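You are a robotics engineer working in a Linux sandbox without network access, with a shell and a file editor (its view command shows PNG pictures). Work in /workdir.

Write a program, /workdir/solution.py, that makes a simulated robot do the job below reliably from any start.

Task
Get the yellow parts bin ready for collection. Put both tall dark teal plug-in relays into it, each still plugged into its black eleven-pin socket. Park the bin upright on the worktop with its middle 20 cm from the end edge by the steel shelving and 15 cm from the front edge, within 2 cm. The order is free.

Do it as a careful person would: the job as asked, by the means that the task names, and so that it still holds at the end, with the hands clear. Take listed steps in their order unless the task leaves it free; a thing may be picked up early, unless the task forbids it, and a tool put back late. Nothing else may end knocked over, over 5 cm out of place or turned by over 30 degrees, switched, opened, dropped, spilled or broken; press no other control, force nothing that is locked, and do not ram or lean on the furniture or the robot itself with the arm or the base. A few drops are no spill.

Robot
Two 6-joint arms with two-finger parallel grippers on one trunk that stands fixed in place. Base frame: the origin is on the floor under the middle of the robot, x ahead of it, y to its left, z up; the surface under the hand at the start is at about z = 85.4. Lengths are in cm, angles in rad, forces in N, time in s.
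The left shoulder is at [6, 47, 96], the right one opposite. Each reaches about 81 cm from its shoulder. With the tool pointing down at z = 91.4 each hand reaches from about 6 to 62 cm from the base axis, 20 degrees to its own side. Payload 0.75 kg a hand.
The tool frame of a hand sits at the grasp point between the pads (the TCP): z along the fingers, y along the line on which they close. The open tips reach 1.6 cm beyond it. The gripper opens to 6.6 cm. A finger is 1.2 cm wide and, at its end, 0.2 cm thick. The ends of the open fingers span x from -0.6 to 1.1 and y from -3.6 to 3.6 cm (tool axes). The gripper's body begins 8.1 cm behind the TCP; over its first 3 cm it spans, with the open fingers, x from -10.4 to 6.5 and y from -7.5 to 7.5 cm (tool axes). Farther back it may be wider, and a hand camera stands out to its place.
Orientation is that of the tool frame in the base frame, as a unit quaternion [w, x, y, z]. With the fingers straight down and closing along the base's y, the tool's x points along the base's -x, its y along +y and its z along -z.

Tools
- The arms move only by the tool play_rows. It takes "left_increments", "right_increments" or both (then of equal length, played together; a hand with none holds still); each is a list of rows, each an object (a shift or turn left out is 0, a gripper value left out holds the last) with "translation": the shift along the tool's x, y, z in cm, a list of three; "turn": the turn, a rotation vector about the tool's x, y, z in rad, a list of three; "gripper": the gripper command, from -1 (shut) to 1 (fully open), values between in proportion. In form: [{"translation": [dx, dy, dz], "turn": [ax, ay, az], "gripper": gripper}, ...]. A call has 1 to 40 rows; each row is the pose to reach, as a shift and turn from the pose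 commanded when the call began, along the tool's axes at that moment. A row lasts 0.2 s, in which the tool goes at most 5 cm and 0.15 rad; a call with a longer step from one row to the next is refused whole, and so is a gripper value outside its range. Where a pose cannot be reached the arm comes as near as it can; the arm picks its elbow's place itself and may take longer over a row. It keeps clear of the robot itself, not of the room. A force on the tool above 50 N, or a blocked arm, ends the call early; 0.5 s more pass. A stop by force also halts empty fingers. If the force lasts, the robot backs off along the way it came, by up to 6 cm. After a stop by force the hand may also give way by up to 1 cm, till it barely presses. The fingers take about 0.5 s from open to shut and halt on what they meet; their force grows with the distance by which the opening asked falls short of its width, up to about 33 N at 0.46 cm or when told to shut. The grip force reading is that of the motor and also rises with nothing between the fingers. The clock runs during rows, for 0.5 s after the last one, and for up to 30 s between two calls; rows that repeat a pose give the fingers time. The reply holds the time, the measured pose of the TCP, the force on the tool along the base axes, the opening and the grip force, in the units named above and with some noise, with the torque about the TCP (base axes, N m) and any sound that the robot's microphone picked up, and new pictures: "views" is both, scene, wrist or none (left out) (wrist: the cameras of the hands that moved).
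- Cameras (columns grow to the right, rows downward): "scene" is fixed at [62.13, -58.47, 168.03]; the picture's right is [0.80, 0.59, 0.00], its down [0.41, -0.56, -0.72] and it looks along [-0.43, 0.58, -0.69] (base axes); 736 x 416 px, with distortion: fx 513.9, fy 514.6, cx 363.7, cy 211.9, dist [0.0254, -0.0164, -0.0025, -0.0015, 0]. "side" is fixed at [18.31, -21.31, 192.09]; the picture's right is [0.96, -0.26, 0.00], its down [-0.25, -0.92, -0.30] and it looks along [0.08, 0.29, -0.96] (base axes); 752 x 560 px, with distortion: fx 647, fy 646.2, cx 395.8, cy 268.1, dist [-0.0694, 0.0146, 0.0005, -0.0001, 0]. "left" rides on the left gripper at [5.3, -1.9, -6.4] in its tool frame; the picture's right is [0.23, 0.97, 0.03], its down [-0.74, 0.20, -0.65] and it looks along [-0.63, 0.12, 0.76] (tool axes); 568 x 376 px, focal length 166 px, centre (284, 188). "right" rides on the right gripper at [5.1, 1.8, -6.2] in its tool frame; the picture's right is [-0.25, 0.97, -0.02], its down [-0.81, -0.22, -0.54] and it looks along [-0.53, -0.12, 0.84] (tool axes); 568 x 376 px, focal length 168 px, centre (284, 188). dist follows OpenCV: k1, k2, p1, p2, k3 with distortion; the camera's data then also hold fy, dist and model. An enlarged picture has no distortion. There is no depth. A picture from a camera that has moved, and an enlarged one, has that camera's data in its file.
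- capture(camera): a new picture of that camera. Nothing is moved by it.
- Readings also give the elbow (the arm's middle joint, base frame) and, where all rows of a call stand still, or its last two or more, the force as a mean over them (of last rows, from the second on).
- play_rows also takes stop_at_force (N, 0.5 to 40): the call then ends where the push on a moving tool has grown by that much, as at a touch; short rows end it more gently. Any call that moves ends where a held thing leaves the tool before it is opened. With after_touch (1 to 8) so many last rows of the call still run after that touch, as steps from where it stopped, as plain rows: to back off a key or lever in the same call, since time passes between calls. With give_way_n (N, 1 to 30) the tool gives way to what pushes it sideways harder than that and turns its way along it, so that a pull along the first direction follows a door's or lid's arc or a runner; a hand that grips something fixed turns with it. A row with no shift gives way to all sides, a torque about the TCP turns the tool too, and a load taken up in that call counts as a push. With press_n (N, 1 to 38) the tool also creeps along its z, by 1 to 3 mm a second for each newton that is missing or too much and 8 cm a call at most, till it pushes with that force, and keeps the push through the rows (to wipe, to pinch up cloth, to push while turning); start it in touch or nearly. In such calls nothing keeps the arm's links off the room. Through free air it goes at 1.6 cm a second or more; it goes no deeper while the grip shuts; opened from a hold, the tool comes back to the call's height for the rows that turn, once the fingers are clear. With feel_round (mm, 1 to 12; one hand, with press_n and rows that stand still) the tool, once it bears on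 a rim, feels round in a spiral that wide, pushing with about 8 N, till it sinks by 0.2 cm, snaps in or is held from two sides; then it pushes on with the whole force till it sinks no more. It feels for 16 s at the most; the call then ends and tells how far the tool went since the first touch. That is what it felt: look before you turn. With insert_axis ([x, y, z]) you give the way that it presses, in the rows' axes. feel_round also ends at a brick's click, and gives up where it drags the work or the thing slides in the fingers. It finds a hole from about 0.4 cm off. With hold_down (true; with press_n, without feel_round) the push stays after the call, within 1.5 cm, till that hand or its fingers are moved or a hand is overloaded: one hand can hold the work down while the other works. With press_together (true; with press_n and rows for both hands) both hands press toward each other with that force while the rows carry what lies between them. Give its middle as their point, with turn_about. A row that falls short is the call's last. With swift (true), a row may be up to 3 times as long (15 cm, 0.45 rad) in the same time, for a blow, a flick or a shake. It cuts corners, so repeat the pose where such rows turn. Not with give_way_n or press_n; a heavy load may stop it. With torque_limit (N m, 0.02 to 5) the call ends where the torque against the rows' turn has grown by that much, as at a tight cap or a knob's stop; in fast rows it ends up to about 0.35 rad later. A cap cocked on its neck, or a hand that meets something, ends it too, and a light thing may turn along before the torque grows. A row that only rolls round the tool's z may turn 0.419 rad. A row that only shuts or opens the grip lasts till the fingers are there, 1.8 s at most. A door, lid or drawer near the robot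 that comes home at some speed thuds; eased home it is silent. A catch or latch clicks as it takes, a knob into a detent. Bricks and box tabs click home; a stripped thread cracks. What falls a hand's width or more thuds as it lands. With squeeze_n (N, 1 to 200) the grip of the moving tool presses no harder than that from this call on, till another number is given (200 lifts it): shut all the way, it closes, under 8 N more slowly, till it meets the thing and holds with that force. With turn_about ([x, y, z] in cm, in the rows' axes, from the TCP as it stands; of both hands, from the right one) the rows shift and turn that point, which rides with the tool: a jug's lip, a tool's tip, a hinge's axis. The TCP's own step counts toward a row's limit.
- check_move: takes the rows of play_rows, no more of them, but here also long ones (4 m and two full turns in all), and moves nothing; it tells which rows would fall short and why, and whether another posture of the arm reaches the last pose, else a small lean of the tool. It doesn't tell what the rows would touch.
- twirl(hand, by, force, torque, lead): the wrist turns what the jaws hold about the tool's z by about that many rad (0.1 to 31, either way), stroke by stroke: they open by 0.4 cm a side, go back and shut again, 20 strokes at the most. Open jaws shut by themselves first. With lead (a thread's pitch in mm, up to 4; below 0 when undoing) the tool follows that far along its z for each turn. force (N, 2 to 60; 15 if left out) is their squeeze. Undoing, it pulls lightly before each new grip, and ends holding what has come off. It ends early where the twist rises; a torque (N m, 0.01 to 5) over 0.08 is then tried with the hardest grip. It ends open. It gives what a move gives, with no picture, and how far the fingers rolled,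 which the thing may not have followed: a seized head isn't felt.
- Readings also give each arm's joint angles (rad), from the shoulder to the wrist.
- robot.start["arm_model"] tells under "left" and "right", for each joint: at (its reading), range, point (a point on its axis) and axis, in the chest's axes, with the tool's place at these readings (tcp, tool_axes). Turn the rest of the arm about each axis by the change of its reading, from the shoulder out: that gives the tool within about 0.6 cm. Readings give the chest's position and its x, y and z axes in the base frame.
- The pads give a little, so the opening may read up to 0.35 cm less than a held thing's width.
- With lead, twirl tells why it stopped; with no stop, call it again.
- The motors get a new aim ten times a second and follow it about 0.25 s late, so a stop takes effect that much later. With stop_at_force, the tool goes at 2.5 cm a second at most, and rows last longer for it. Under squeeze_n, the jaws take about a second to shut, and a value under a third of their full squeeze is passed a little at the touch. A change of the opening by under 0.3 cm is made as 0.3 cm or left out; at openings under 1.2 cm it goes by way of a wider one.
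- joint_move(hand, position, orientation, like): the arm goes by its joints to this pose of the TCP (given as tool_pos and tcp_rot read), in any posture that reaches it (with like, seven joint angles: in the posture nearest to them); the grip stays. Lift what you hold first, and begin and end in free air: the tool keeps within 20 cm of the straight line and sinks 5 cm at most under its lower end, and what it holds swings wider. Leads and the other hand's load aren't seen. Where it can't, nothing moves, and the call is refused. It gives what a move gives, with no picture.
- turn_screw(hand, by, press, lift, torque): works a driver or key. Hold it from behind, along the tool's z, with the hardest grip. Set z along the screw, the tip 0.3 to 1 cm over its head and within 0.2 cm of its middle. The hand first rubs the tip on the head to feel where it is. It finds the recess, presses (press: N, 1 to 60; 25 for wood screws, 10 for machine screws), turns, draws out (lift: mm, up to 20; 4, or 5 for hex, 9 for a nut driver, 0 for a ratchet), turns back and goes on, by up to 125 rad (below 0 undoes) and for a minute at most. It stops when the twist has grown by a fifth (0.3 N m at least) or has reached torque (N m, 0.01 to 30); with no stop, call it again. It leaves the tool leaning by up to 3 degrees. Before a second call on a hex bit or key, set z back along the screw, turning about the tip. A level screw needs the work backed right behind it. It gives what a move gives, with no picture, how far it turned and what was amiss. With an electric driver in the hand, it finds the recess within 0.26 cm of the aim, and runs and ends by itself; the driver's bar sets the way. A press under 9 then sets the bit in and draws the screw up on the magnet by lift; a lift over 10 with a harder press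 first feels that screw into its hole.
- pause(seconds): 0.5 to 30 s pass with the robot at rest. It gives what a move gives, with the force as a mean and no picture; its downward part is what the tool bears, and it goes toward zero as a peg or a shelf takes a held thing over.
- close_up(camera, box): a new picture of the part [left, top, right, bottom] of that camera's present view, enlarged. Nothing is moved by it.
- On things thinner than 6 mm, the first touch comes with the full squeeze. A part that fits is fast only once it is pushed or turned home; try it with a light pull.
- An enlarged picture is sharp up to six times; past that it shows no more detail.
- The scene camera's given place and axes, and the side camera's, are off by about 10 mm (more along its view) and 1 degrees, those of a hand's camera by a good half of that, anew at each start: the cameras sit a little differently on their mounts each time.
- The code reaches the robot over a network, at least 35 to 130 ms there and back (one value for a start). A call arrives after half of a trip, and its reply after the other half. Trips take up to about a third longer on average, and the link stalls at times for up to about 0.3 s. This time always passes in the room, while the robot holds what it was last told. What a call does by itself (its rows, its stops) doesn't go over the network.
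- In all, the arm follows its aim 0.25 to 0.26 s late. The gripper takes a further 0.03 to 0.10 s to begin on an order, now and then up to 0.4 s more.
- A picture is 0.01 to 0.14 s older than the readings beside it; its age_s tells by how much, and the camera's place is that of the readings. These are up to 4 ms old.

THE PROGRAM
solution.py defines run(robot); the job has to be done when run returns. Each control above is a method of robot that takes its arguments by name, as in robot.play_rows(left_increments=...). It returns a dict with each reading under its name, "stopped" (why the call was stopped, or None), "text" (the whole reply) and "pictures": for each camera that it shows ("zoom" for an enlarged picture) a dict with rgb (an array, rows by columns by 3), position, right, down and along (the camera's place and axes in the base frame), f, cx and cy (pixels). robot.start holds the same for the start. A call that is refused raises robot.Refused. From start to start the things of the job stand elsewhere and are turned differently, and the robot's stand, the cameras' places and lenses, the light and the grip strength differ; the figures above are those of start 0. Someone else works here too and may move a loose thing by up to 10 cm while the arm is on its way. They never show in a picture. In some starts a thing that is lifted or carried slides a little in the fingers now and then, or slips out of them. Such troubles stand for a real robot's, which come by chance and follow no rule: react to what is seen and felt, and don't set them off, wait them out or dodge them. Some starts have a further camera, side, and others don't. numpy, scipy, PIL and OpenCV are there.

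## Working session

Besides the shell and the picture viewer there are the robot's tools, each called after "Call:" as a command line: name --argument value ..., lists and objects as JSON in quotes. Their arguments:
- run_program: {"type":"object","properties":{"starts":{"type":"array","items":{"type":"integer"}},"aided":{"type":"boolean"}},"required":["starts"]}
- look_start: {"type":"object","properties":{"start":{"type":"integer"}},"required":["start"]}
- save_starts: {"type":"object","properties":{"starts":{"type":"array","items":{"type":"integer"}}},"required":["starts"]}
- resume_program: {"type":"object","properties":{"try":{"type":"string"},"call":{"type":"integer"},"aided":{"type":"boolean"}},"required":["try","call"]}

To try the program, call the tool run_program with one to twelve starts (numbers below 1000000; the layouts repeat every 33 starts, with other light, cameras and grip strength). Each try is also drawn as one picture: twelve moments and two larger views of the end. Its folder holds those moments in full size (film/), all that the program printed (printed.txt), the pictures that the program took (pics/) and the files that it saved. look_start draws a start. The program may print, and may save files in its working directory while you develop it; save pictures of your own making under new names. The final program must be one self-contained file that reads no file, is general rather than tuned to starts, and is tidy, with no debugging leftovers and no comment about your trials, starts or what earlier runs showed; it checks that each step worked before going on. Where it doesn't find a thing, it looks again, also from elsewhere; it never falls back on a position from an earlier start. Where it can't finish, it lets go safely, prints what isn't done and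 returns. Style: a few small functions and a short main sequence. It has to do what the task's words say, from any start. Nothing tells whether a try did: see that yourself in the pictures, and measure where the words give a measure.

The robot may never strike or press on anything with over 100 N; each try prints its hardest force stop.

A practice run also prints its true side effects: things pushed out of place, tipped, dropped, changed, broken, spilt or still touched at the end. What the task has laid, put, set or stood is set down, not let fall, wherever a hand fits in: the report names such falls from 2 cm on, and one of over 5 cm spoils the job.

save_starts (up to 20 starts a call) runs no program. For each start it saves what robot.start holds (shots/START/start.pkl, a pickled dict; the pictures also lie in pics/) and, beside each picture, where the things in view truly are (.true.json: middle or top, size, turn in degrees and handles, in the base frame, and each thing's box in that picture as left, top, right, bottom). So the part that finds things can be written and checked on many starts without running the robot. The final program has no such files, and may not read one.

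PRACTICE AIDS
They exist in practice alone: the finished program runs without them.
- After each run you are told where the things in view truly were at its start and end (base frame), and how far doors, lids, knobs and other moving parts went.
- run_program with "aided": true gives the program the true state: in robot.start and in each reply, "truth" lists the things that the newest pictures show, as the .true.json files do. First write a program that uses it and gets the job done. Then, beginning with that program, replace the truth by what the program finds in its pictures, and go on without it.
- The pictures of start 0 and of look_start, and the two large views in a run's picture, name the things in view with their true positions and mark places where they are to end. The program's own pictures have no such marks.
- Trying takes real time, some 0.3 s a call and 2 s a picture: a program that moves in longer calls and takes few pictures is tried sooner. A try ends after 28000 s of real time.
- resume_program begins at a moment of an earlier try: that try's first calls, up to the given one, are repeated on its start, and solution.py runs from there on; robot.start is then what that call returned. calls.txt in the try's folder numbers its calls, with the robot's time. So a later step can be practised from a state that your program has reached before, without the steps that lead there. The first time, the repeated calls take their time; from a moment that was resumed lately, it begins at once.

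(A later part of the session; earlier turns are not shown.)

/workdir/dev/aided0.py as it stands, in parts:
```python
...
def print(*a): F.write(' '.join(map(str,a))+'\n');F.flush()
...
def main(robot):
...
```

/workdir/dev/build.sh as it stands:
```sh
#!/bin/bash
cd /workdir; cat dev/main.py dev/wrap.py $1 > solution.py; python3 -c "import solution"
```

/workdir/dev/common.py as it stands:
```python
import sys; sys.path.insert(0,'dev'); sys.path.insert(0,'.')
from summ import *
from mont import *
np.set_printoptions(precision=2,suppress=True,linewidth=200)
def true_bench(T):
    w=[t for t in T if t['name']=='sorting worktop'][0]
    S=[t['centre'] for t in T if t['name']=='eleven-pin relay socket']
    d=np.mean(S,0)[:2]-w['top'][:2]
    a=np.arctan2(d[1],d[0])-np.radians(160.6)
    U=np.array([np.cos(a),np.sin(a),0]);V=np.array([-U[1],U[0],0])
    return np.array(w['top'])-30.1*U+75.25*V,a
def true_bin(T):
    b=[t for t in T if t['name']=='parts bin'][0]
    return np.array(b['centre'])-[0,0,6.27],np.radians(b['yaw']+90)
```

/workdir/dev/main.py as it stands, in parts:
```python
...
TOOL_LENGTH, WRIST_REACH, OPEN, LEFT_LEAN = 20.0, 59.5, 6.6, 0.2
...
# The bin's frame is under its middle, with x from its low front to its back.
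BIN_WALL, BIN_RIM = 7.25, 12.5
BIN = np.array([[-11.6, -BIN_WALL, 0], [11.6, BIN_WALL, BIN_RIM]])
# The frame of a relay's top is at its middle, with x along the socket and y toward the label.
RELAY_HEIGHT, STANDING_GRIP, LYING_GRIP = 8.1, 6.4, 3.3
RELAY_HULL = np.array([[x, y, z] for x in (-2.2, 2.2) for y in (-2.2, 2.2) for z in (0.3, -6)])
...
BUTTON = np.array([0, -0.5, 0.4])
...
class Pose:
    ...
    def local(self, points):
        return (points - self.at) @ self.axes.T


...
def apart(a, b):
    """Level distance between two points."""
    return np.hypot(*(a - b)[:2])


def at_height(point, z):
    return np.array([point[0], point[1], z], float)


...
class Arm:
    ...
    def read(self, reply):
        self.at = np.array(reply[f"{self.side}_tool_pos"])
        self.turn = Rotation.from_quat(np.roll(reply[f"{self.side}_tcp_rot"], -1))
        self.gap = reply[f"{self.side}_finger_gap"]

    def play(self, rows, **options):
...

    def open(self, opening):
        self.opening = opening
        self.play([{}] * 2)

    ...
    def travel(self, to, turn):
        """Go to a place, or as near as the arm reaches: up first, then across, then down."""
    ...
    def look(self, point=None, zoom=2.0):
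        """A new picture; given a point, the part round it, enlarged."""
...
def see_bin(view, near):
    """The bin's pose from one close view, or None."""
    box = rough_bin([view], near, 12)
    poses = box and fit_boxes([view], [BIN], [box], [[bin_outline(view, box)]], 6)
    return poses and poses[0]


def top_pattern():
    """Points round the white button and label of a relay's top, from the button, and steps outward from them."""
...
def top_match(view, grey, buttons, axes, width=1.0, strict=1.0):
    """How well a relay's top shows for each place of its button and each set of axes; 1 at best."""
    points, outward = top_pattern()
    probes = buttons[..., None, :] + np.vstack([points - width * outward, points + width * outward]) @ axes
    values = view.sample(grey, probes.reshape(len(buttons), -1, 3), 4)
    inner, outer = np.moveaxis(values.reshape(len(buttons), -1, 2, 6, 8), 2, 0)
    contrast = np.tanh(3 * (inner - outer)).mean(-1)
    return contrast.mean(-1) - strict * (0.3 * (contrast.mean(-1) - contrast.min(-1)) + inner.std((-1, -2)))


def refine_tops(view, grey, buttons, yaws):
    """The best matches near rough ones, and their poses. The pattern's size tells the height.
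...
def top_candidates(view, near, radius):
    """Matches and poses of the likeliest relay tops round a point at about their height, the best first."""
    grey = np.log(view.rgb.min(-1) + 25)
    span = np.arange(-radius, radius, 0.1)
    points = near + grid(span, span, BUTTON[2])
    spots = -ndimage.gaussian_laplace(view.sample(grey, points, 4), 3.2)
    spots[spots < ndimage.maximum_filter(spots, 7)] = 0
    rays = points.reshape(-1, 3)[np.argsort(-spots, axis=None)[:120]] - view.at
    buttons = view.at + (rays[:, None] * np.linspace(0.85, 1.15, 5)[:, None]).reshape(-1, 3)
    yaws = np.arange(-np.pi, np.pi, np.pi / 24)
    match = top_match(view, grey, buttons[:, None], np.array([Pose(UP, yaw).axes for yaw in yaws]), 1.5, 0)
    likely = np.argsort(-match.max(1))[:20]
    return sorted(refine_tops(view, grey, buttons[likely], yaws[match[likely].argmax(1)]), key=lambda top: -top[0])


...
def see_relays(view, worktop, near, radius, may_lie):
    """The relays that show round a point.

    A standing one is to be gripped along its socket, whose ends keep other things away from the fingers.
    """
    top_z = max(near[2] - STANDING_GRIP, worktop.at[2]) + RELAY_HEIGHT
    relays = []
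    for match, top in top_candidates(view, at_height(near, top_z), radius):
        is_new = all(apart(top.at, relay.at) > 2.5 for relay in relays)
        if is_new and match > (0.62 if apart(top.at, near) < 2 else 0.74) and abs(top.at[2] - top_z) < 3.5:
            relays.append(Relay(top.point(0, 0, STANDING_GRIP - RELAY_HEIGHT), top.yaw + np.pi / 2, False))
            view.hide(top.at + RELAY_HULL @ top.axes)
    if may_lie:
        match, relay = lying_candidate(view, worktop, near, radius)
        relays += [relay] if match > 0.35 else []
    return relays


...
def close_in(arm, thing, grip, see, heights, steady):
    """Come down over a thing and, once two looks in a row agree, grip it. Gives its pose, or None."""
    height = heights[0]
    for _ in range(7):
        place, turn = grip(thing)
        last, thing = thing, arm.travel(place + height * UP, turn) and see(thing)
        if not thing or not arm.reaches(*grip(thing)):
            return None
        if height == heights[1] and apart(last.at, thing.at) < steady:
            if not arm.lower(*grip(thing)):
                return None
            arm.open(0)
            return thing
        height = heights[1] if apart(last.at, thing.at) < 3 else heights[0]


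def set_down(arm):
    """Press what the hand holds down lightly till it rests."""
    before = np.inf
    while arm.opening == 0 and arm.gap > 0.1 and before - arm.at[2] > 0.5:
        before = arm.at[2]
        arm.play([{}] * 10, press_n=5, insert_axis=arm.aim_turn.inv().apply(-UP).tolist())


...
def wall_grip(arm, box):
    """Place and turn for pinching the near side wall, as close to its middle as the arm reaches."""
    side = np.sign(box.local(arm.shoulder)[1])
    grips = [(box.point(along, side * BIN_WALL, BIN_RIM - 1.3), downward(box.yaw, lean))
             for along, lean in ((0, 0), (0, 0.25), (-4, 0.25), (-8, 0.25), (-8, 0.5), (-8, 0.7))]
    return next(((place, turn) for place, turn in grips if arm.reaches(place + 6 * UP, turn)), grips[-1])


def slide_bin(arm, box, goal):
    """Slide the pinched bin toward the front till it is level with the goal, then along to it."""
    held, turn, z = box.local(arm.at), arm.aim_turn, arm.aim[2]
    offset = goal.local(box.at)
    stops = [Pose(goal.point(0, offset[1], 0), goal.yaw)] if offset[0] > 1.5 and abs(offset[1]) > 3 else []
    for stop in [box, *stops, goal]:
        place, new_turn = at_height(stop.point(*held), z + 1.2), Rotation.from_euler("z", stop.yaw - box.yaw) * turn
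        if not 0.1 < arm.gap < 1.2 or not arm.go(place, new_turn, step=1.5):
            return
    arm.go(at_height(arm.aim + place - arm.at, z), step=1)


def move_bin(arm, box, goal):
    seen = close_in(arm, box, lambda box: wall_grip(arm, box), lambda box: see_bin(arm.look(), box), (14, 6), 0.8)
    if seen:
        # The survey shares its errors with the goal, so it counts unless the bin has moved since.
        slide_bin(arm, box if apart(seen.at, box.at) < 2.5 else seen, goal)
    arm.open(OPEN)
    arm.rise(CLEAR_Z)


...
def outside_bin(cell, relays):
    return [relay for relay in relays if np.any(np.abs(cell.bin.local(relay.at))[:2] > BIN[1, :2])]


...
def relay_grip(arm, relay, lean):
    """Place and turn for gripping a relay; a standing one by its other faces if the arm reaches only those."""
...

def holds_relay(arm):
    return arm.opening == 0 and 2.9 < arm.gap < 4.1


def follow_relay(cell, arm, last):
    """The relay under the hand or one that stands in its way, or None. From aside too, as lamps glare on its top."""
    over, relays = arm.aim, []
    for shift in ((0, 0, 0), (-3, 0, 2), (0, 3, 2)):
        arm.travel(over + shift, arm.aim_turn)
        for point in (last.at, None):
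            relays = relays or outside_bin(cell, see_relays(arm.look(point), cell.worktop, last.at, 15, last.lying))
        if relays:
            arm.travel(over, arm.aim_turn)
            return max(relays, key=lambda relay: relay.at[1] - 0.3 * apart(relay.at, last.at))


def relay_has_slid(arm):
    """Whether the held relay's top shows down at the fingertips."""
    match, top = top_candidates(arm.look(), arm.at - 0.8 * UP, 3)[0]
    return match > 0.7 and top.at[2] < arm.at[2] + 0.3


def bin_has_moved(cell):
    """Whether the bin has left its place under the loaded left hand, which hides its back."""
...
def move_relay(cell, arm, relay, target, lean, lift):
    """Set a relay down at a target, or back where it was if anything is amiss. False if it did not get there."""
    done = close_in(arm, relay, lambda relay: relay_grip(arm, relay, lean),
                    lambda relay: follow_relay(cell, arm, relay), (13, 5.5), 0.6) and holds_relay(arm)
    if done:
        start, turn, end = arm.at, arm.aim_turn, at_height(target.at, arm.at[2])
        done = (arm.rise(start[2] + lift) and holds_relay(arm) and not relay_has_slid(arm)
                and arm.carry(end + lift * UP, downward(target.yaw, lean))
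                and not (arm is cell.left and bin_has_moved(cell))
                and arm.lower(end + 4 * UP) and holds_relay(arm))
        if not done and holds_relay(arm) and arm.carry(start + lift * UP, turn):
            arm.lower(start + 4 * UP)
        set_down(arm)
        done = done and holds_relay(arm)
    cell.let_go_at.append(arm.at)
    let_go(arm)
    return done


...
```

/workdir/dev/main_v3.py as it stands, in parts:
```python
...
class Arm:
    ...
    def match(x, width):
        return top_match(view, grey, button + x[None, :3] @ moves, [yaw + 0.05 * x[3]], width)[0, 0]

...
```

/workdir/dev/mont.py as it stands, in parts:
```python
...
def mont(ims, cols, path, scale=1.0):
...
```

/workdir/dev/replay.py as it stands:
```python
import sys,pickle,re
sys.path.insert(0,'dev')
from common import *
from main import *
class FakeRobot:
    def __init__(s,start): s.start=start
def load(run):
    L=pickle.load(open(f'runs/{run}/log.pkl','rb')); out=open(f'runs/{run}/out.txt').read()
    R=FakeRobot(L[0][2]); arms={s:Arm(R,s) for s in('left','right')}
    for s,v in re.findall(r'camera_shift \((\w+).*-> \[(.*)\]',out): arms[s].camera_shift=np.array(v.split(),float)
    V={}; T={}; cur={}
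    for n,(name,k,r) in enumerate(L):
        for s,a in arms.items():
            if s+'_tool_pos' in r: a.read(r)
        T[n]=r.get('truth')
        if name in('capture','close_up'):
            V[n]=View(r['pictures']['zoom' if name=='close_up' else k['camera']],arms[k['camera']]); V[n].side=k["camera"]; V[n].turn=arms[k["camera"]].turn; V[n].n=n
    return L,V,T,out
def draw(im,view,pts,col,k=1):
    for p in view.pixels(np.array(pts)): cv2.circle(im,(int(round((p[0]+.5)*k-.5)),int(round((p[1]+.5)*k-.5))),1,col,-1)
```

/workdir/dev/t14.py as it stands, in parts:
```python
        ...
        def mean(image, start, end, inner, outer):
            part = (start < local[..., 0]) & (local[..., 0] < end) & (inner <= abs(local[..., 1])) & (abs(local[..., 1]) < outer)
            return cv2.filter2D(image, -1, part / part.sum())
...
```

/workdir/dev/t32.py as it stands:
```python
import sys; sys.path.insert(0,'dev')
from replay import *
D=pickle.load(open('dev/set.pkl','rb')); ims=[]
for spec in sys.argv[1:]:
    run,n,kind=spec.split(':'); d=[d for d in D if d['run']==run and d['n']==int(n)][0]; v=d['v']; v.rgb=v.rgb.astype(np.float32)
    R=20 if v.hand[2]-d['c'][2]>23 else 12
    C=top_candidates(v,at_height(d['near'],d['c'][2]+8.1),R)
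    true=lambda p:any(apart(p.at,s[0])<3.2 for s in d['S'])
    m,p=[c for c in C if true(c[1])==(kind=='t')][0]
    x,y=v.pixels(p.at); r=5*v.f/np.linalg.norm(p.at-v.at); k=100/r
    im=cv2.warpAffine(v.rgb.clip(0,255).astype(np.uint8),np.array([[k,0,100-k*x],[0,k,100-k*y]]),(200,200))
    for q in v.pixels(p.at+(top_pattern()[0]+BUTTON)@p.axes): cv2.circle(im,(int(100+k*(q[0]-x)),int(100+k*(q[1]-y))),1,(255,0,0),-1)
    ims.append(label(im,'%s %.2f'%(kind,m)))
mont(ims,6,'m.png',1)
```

```bash
cd /workdir && python3 dev/t32.py 012_start21:62:t 012_start18:213:t 012_start28:71:t 012_start18:127:t 012_start18:217:t 012_start28:75:t; python3 - <<'E'
s=open('/workdir/dev/main.py').read()
a='''    contrast = np.tanh(3 * (inner - outer)).mean(-1)
'''
assert a in s
s=s.replace(a,'''    contrast = np.tanh(3 * (inner - outer))
    contrast = np.maximum(contrast, -0.7 * contrast).mean(-1)  # A lamp's glare may outshine the white.
''').replace("np.argsort(-match.max(1))[:20]","np.argsort(-match.max(1))[:30]")
open('/workdir/dev/main.py','w').write(s)
E
python3 dev/t31.py
```

```text
384 true pct [0.2  0.6  0.73 0.78 0.87 0.95] time 0.4044599237393482
[(0.2, '011_start21', 151), (0.25, '011_start21', 154), (0.38, '012_start18', 213), (0.48, '008_start12', 65), (0.63, '012_start18', 131), (0.66, '012_start28', 71), (0.66, '012_start18', 217), (0.67, '008_start6', 62), (0.67, '012_start18', 127), (0.68, '012_start28', 75), (0.7, '012_start28', 139), (0.73, '009_start0', 137)]
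err [-0.03  0.01 -0.1 ] [0.44 0.93 0.43] [1.39 2.38 2.58]
false [(0.75, '011_start21', 268, [52.0, -60.0, 97.0]), (0.74, '011_start21', 253, [51.0, -60.0, 96.0]), (0.64, '011_start21', 183, [46.0, -13.0, 90.0]), (0.62, '011_start27', 66, [43.0, -32.0, 97.0]), (0.62, '012_start27', 41, [44.0, -32.0, 97.0]), (0.6, '012_start21', 169, [44.0, -21.0, 93.0])]
```

View /workdir/m.png

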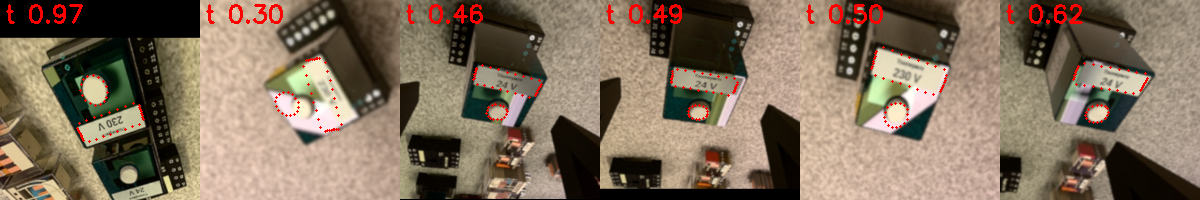

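```bash
cd /workdir && cat > dev/t36.py <<'E'
import sys; sys.path.insert(0,'dev')
from replay import *
import main
D=pickle.load(open('dev/set.pkl','rb'))
old=main.refine_tops
def rt(view,grey,buttons,yaws):
    r=old(view,grey,buttons,yaws)
    for b,y,(m,p) in list(zip(buttons,yaws,r)):
        if apart(b,TRUE)<2.8: print('   ',b.round(1),round(np.degrees(y)),'->',round(m,2),p.at.round(1),round(np.degrees(p.yaw)))
    return r
main.refine_tops=rt
for run,n in (('012_start21',62),('011_start21',151),('011_start21',154)):
    d=[d for d in D if d['run']==run and d['n']==n][0]; v=d['v']; v.rgb=v.rgb.astype(np.float32)
    TRUE=np.array([39.2,-20.7,0]); print(run,n,v.hand,v.at,d['c'][2]+8.1)
    top_candidates(v,at_height(d['near'],d['c'][2]+8.1),12)
E
python3 dev/t36.py; grep 'see_relays' runs/012_start21/out.txt | head -8 | cut -c1-100
```

```text
012_start21 62 [ 39.18 -20.33  97.76] [ 37.27 -27.77 102.47] 93.39999999999999
    [ 39.1 -21.6  95.1] -8 -> 0.87 [ 38.9 -21.8  95.5] 1
    [ 39.6 -19.9  93.2] 105 -> 0.01 [ 39.1 -20.5  93.4] 104
    [ 37.5 -20.7  94.4] -60 -> 0.02 [ 37.8 -21.   94.4] -56
    [ 39.5 -20.5  93.8] 97 -> 0.09 [ 39.  -20.7  93.6] 89
    [ 39.8 -19.4  92.5] 135 -> 0.02 [ 39.5 -19.5  92. ] 135
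    [ 37.6 -20.2  93.8] -120 -> 0.12 [ 37.8 -21.7  95. ] -115
    [ 38.2 -21.2  93.8] -23 -> 0.08 [ 38.5 -19.9  92.2] -32
    [ 40.7 -22.3  95.1] 15 -> 0.15 [ 40.5 -22.3  95. ] 20
    [ 41.  -21.9  94.4] 82 -> 0.11 [ 40.4 -21.9  94.4] 92
    [ 37.5 -19.8  94.4] -150 -> 0.05 [ 37.6 -21.5  95.4] -146
    [ 38.2 -20.7  93.2] -23 -> 0.22 [ 38.2 -20.6  93. ] -32
    [ 38.3 -20.2  92.5] -30 -> 0.07 [ 38.4 -20.1  92.5] -31
    [ 39.3 -21.   94.4] 105 -> -0.05 [ 39.  -20.8  93.7] 104
011_start21 151 [ 39.21 -24.63  98.86] [ 37.39 -32.09 103.56] 93.39999999999999
    [ 38.4 -22.6  93.8] -113 -> 0.22 [ 39.  -23.   93.6] -114
    [ 38.3 -23.3  94.5] -113 -> 0.21 [ 39.  -23.   93.6] -113
    [ 40.2 -18.5  93.1] 172 -> 0.03 [ 40.1 -18.4  92.4] 176
    [ 39.8 -20.4  94.5] 90 -> -0.04 [ 39.2 -20.2  94.1] 91
    [ 39.8 -22.8  95.3] 37 -> 0.2 [ 39.6 -21.5  94.1] 32
011_start21 154 [ 39.26 -25.42  98.56] [ 36.69 -32.59 103.36] 93.39999999999999
    [ 38.4 -23.3  94.5] -113 -> 0.24 [ 39.2 -22.9  93.5] -111
    [ 38.6 -22.6  93.8] -113 -> 0.26 [ 39.1 -22.9  93.4] -114
    [ 41.3 -21.7  95.2] 90 -> 0.02 [ 40.7 -22.6  95.5] 94
    [ 40.3 -19.3  93.8] 97 -> -0.07 [ 39.3 -20.6  94.5] 93
    [ 40.1 -23.1  92.4] -90 -> 0.15 [ 40.6 -23.3  92.1] -95
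* see_relays (V56) -> (<38.4 -22.9 91.6 91d>, <38.4 -18.9 92.3 91d>)
* see_relays (V58) -> (<38.8 -19.5 92.3 89d>, <38.6 -23.5 91.7 88d>)
* see_relays (V60) -> (<38.9 -24.4 91.7 86d>, <39.2 -20.4 92.3 87d>)
* see_relays (V62) -> (<39.1 -24.4 91.8 86d>)
* see_relays (V65) -> (<39.4 -19.6 93.0 88d>, <39.2 -23.7 92.5 88d>)
* see_relays (V67) -> (<38.8 -19.2 92.5 89d>, <38.7 -23.5 92.7 91d>)
* see_relays (V69) -> (<38.9 -24.3 91.7 87d>, <39.2 -20.3 92.3 87d>)
* see_relays (V71) -> (<39.0 -24.5 91.7 86d>, <39.3 -20.4 92.2 86d>)
```

```bash
cd /workdir && cat > dev/t37.py <<'E'
import sys; sys.path.insert(0,'dev')
from replay import *
L,V,T,out=load('012_start21'); ims=[]
for n in (60,62,71):
    v=V[n]; im=v.rgb.clip(0,255).astype(np.uint8).copy(); got=[]
    for z in (93.4,94.2):
      for m,p in top_candidates(v,np.array([39.2,-20.4,z]),15):
        if m>0.6 and all(np.linalg.norm(p.at-g)>0.5 for g in got):
            got.append(p.at); print(n,v.hand,z,round(m,2),p.at.round(1)); draw(im,v,p.at+(top_pattern()[0]+BUTTON)@p.axes,(255,0,0))
    ims.append(im[:,100:500])
mont(ims,3,'m.png',1)
E
python3 dev/t37.py
```

```text
60 [ 38.83 -19.48  98.39] 93.4 0.95 [ 38.9 -24.4  93.3]
60 [ 38.83 -19.48  98.39] 93.4 0.9 [ 39.2 -20.3  93.8]
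62 [ 39.18 -20.33  97.76] 93.4 0.96 [ 39.  -24.5  93.5]
62 [ 39.18 -20.33  97.76] 93.4 0.87 [ 39.3 -20.4  94. ]
71 [ 39.13 -20.22  97.71] 93.4 0.96 [ 39.  -24.5  93.4]
71 [ 39.13 -20.22  97.71] 93.4 0.86 [ 38.8 -21.7  95.5]
```

View /workdir/m.png

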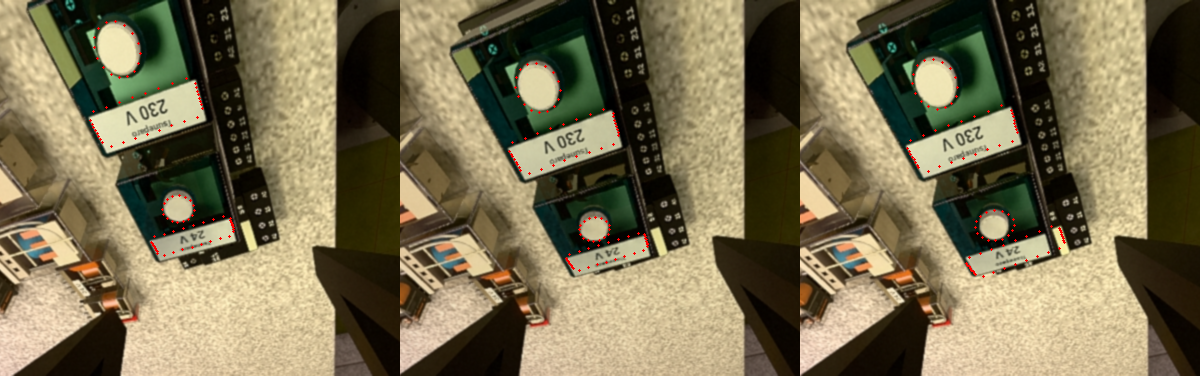

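```bash
cd /workdir && python3 - <<'E'
s=open('dev/main.py').read()
def rep(a,b):
    global s
    assert s.count(a)==1,(s.count(a),a)
    s=s.replace(a,b)
rep("np.linspace(0.85, 1.15, 5)","np.geomspace(0.82, 1.18, 7)")
rep('''    return sorted(refine_tops(view, grey, buttons[likely], yaws[match[likely].argmax(1)]), key=lambda top: -top[0])
''','''    tops = refine_tops(view, grey, buttons[likely], yaws[match[likely].argmax(1)])
    return sorted(tops, key=lambda top: 0.02 * (top[1].at[2] - near[2]) ** 2 - top[0])
''')
rep("else 0.74)","else 0.76)")
rep('''        self.gap = reply[f"{self.side}_finger_gap"]
''','''        self.gap, self.squeeze = reply[f"{self.side}_finger_gap"], reply[f"{self.side}_grip_force"]
''')
rep('''    def open(self, opening):''','''    def holds(self, widths=(0.1, OPEN)):
        return self.opening == 0 and widths[0] < self.gap < widths[1] and self.squeeze > 3

    def open(self, opening):''')
rep('''def holds_relay(arm):
    return arm.opening == 0 and 2.9 < arm.gap < 4.1


''','')
s=s.replace("holds_relay(arm)","arm.holds(RELAY_WIDTHS)")
rep("while arm.opening == 0 and arm.gap > 0.1 and before","while arm.holds() and before")
rep("if not 0.1 < arm.gap < 1.2 or","if not arm.holds(WALL_WIDTHS) or")
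rep("BIN_WALL, BIN_RIM = 7.25, 12.5","BIN_WALL, BIN_RIM, WALL_WIDTHS = 7.25, 12.5, (0.1, 1.2)")
rep("RELAY_HEIGHT, STANDING_GRIP, LYING_GRIP = 8.1, 6.4, 3.3","RELAY_HEIGHT, STANDING_GRIP, LYING_GRIP, RELAY_WIDTHS = 8.1, 6.4, 3.3, (2.9, 4.1)")
rep("if height == heights[1] and apart(last.at, thing.at) < steady:","if height == heights[1] and np.all(np.abs(thing.local(last.at)[:2]) < steady):")
rep('''    seen = close_in(arm, box, lambda box: wall_grip(arm, box), lambda box: see_bin(arm.look(), box), (14, 6), 0.8)''',
'''    seen = close_in(arm, box, lambda box: wall_grip(arm, box), lambda box: see_bin(arm.look(), box),
                    heights=(14, 6), steady=(2.5, 0.8))''')
rep('''    done = close_in(arm, relay, lambda relay: relay_grip(arm, relay, lean),
                    lambda relay: follow_relay(cell, arm, relay), (13, 5.5), 0.6) and arm.holds(RELAY_WIDTHS)''',
'''    done = close_in(arm, relay, lambda relay: relay_grip(arm, relay, lean), lambda relay: follow_relay(cell, arm, relay),
                    heights=(13, 5.8), steady=(0.6, 0.6)) and arm.holds(RELAY_WIDTHS)''')
a=s.index('def follow_relay('); b=s.index('def relay_has_slid(')
s=s[:a]+'''def follow_relay(cell, arm, last):
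    """The relay under the hand or one that stands in its way, else any in view, else None.

    Lamps glare on a relay's top, so the hand also looks from aside.
    """
    def merit(relay):
        return relay.at[1] - last.at[1] - 0.3 * apart(relay.at, last.at)

    over, relays = arm.aim, []
    for shift, point in product(((0, 0, 0), (3, 1, 2), (-5, 0, 2), (0, -2, 3)), (last.at, None)):
        arm.travel(over + shift, arm.aim_turn)
        relays += outside_bin(cell, see_relays(arm.look(point), cell.worktop, last.at, 15, last.lying))
        if any(merit(relay) > -3 for relay in relays):
            break
    arm.travel(over, arm.aim_turn)
    return max(relays, key=merit, default=None)


'''+s[b:]
open('dev/main.py','w').write(s)
E
python3 dev/t31.py; dev/build.sh
```

```text
384 true pct [0.05 0.6  0.71 0.78 0.86 0.95] time 0.446521526809524
[(0.05, '011_start21', 151), (0.09, '012_start18', 213), (0.18, '011_start21', 154), (0.49, '008_start12', 65), (0.63, '012_start18', 131), (0.64, '008_start12', 49), (0.66, '012_start28', 71), (0.66, '012_start18', 217), (0.67, '008_start6', 62), (0.67, '012_start18', 127), (0.67, '012_start28', 75), (0.7, '012_start28', 139)]
err [-0.03  0.02 -0.09] [0.44 0.93 0.46] [1.46 2.37 2.94]
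false [(0.74, '011_start21', 268, [52.0, -60.0, 96.0]), (0.74, '011_start21', 253, [51.0, -60.0, 96.0]), (0.64, '011_start21', 183, [46.0, -13.0, 90.0]), (0.63, '012_start27', 41, [44.0, -32.0, 97.0]), (0.6, '012_start21', 169, [44.0, -21.0, 93.0]), (0.6, '008_start8', 49, [34.0, -32.0, 97.0])]
```

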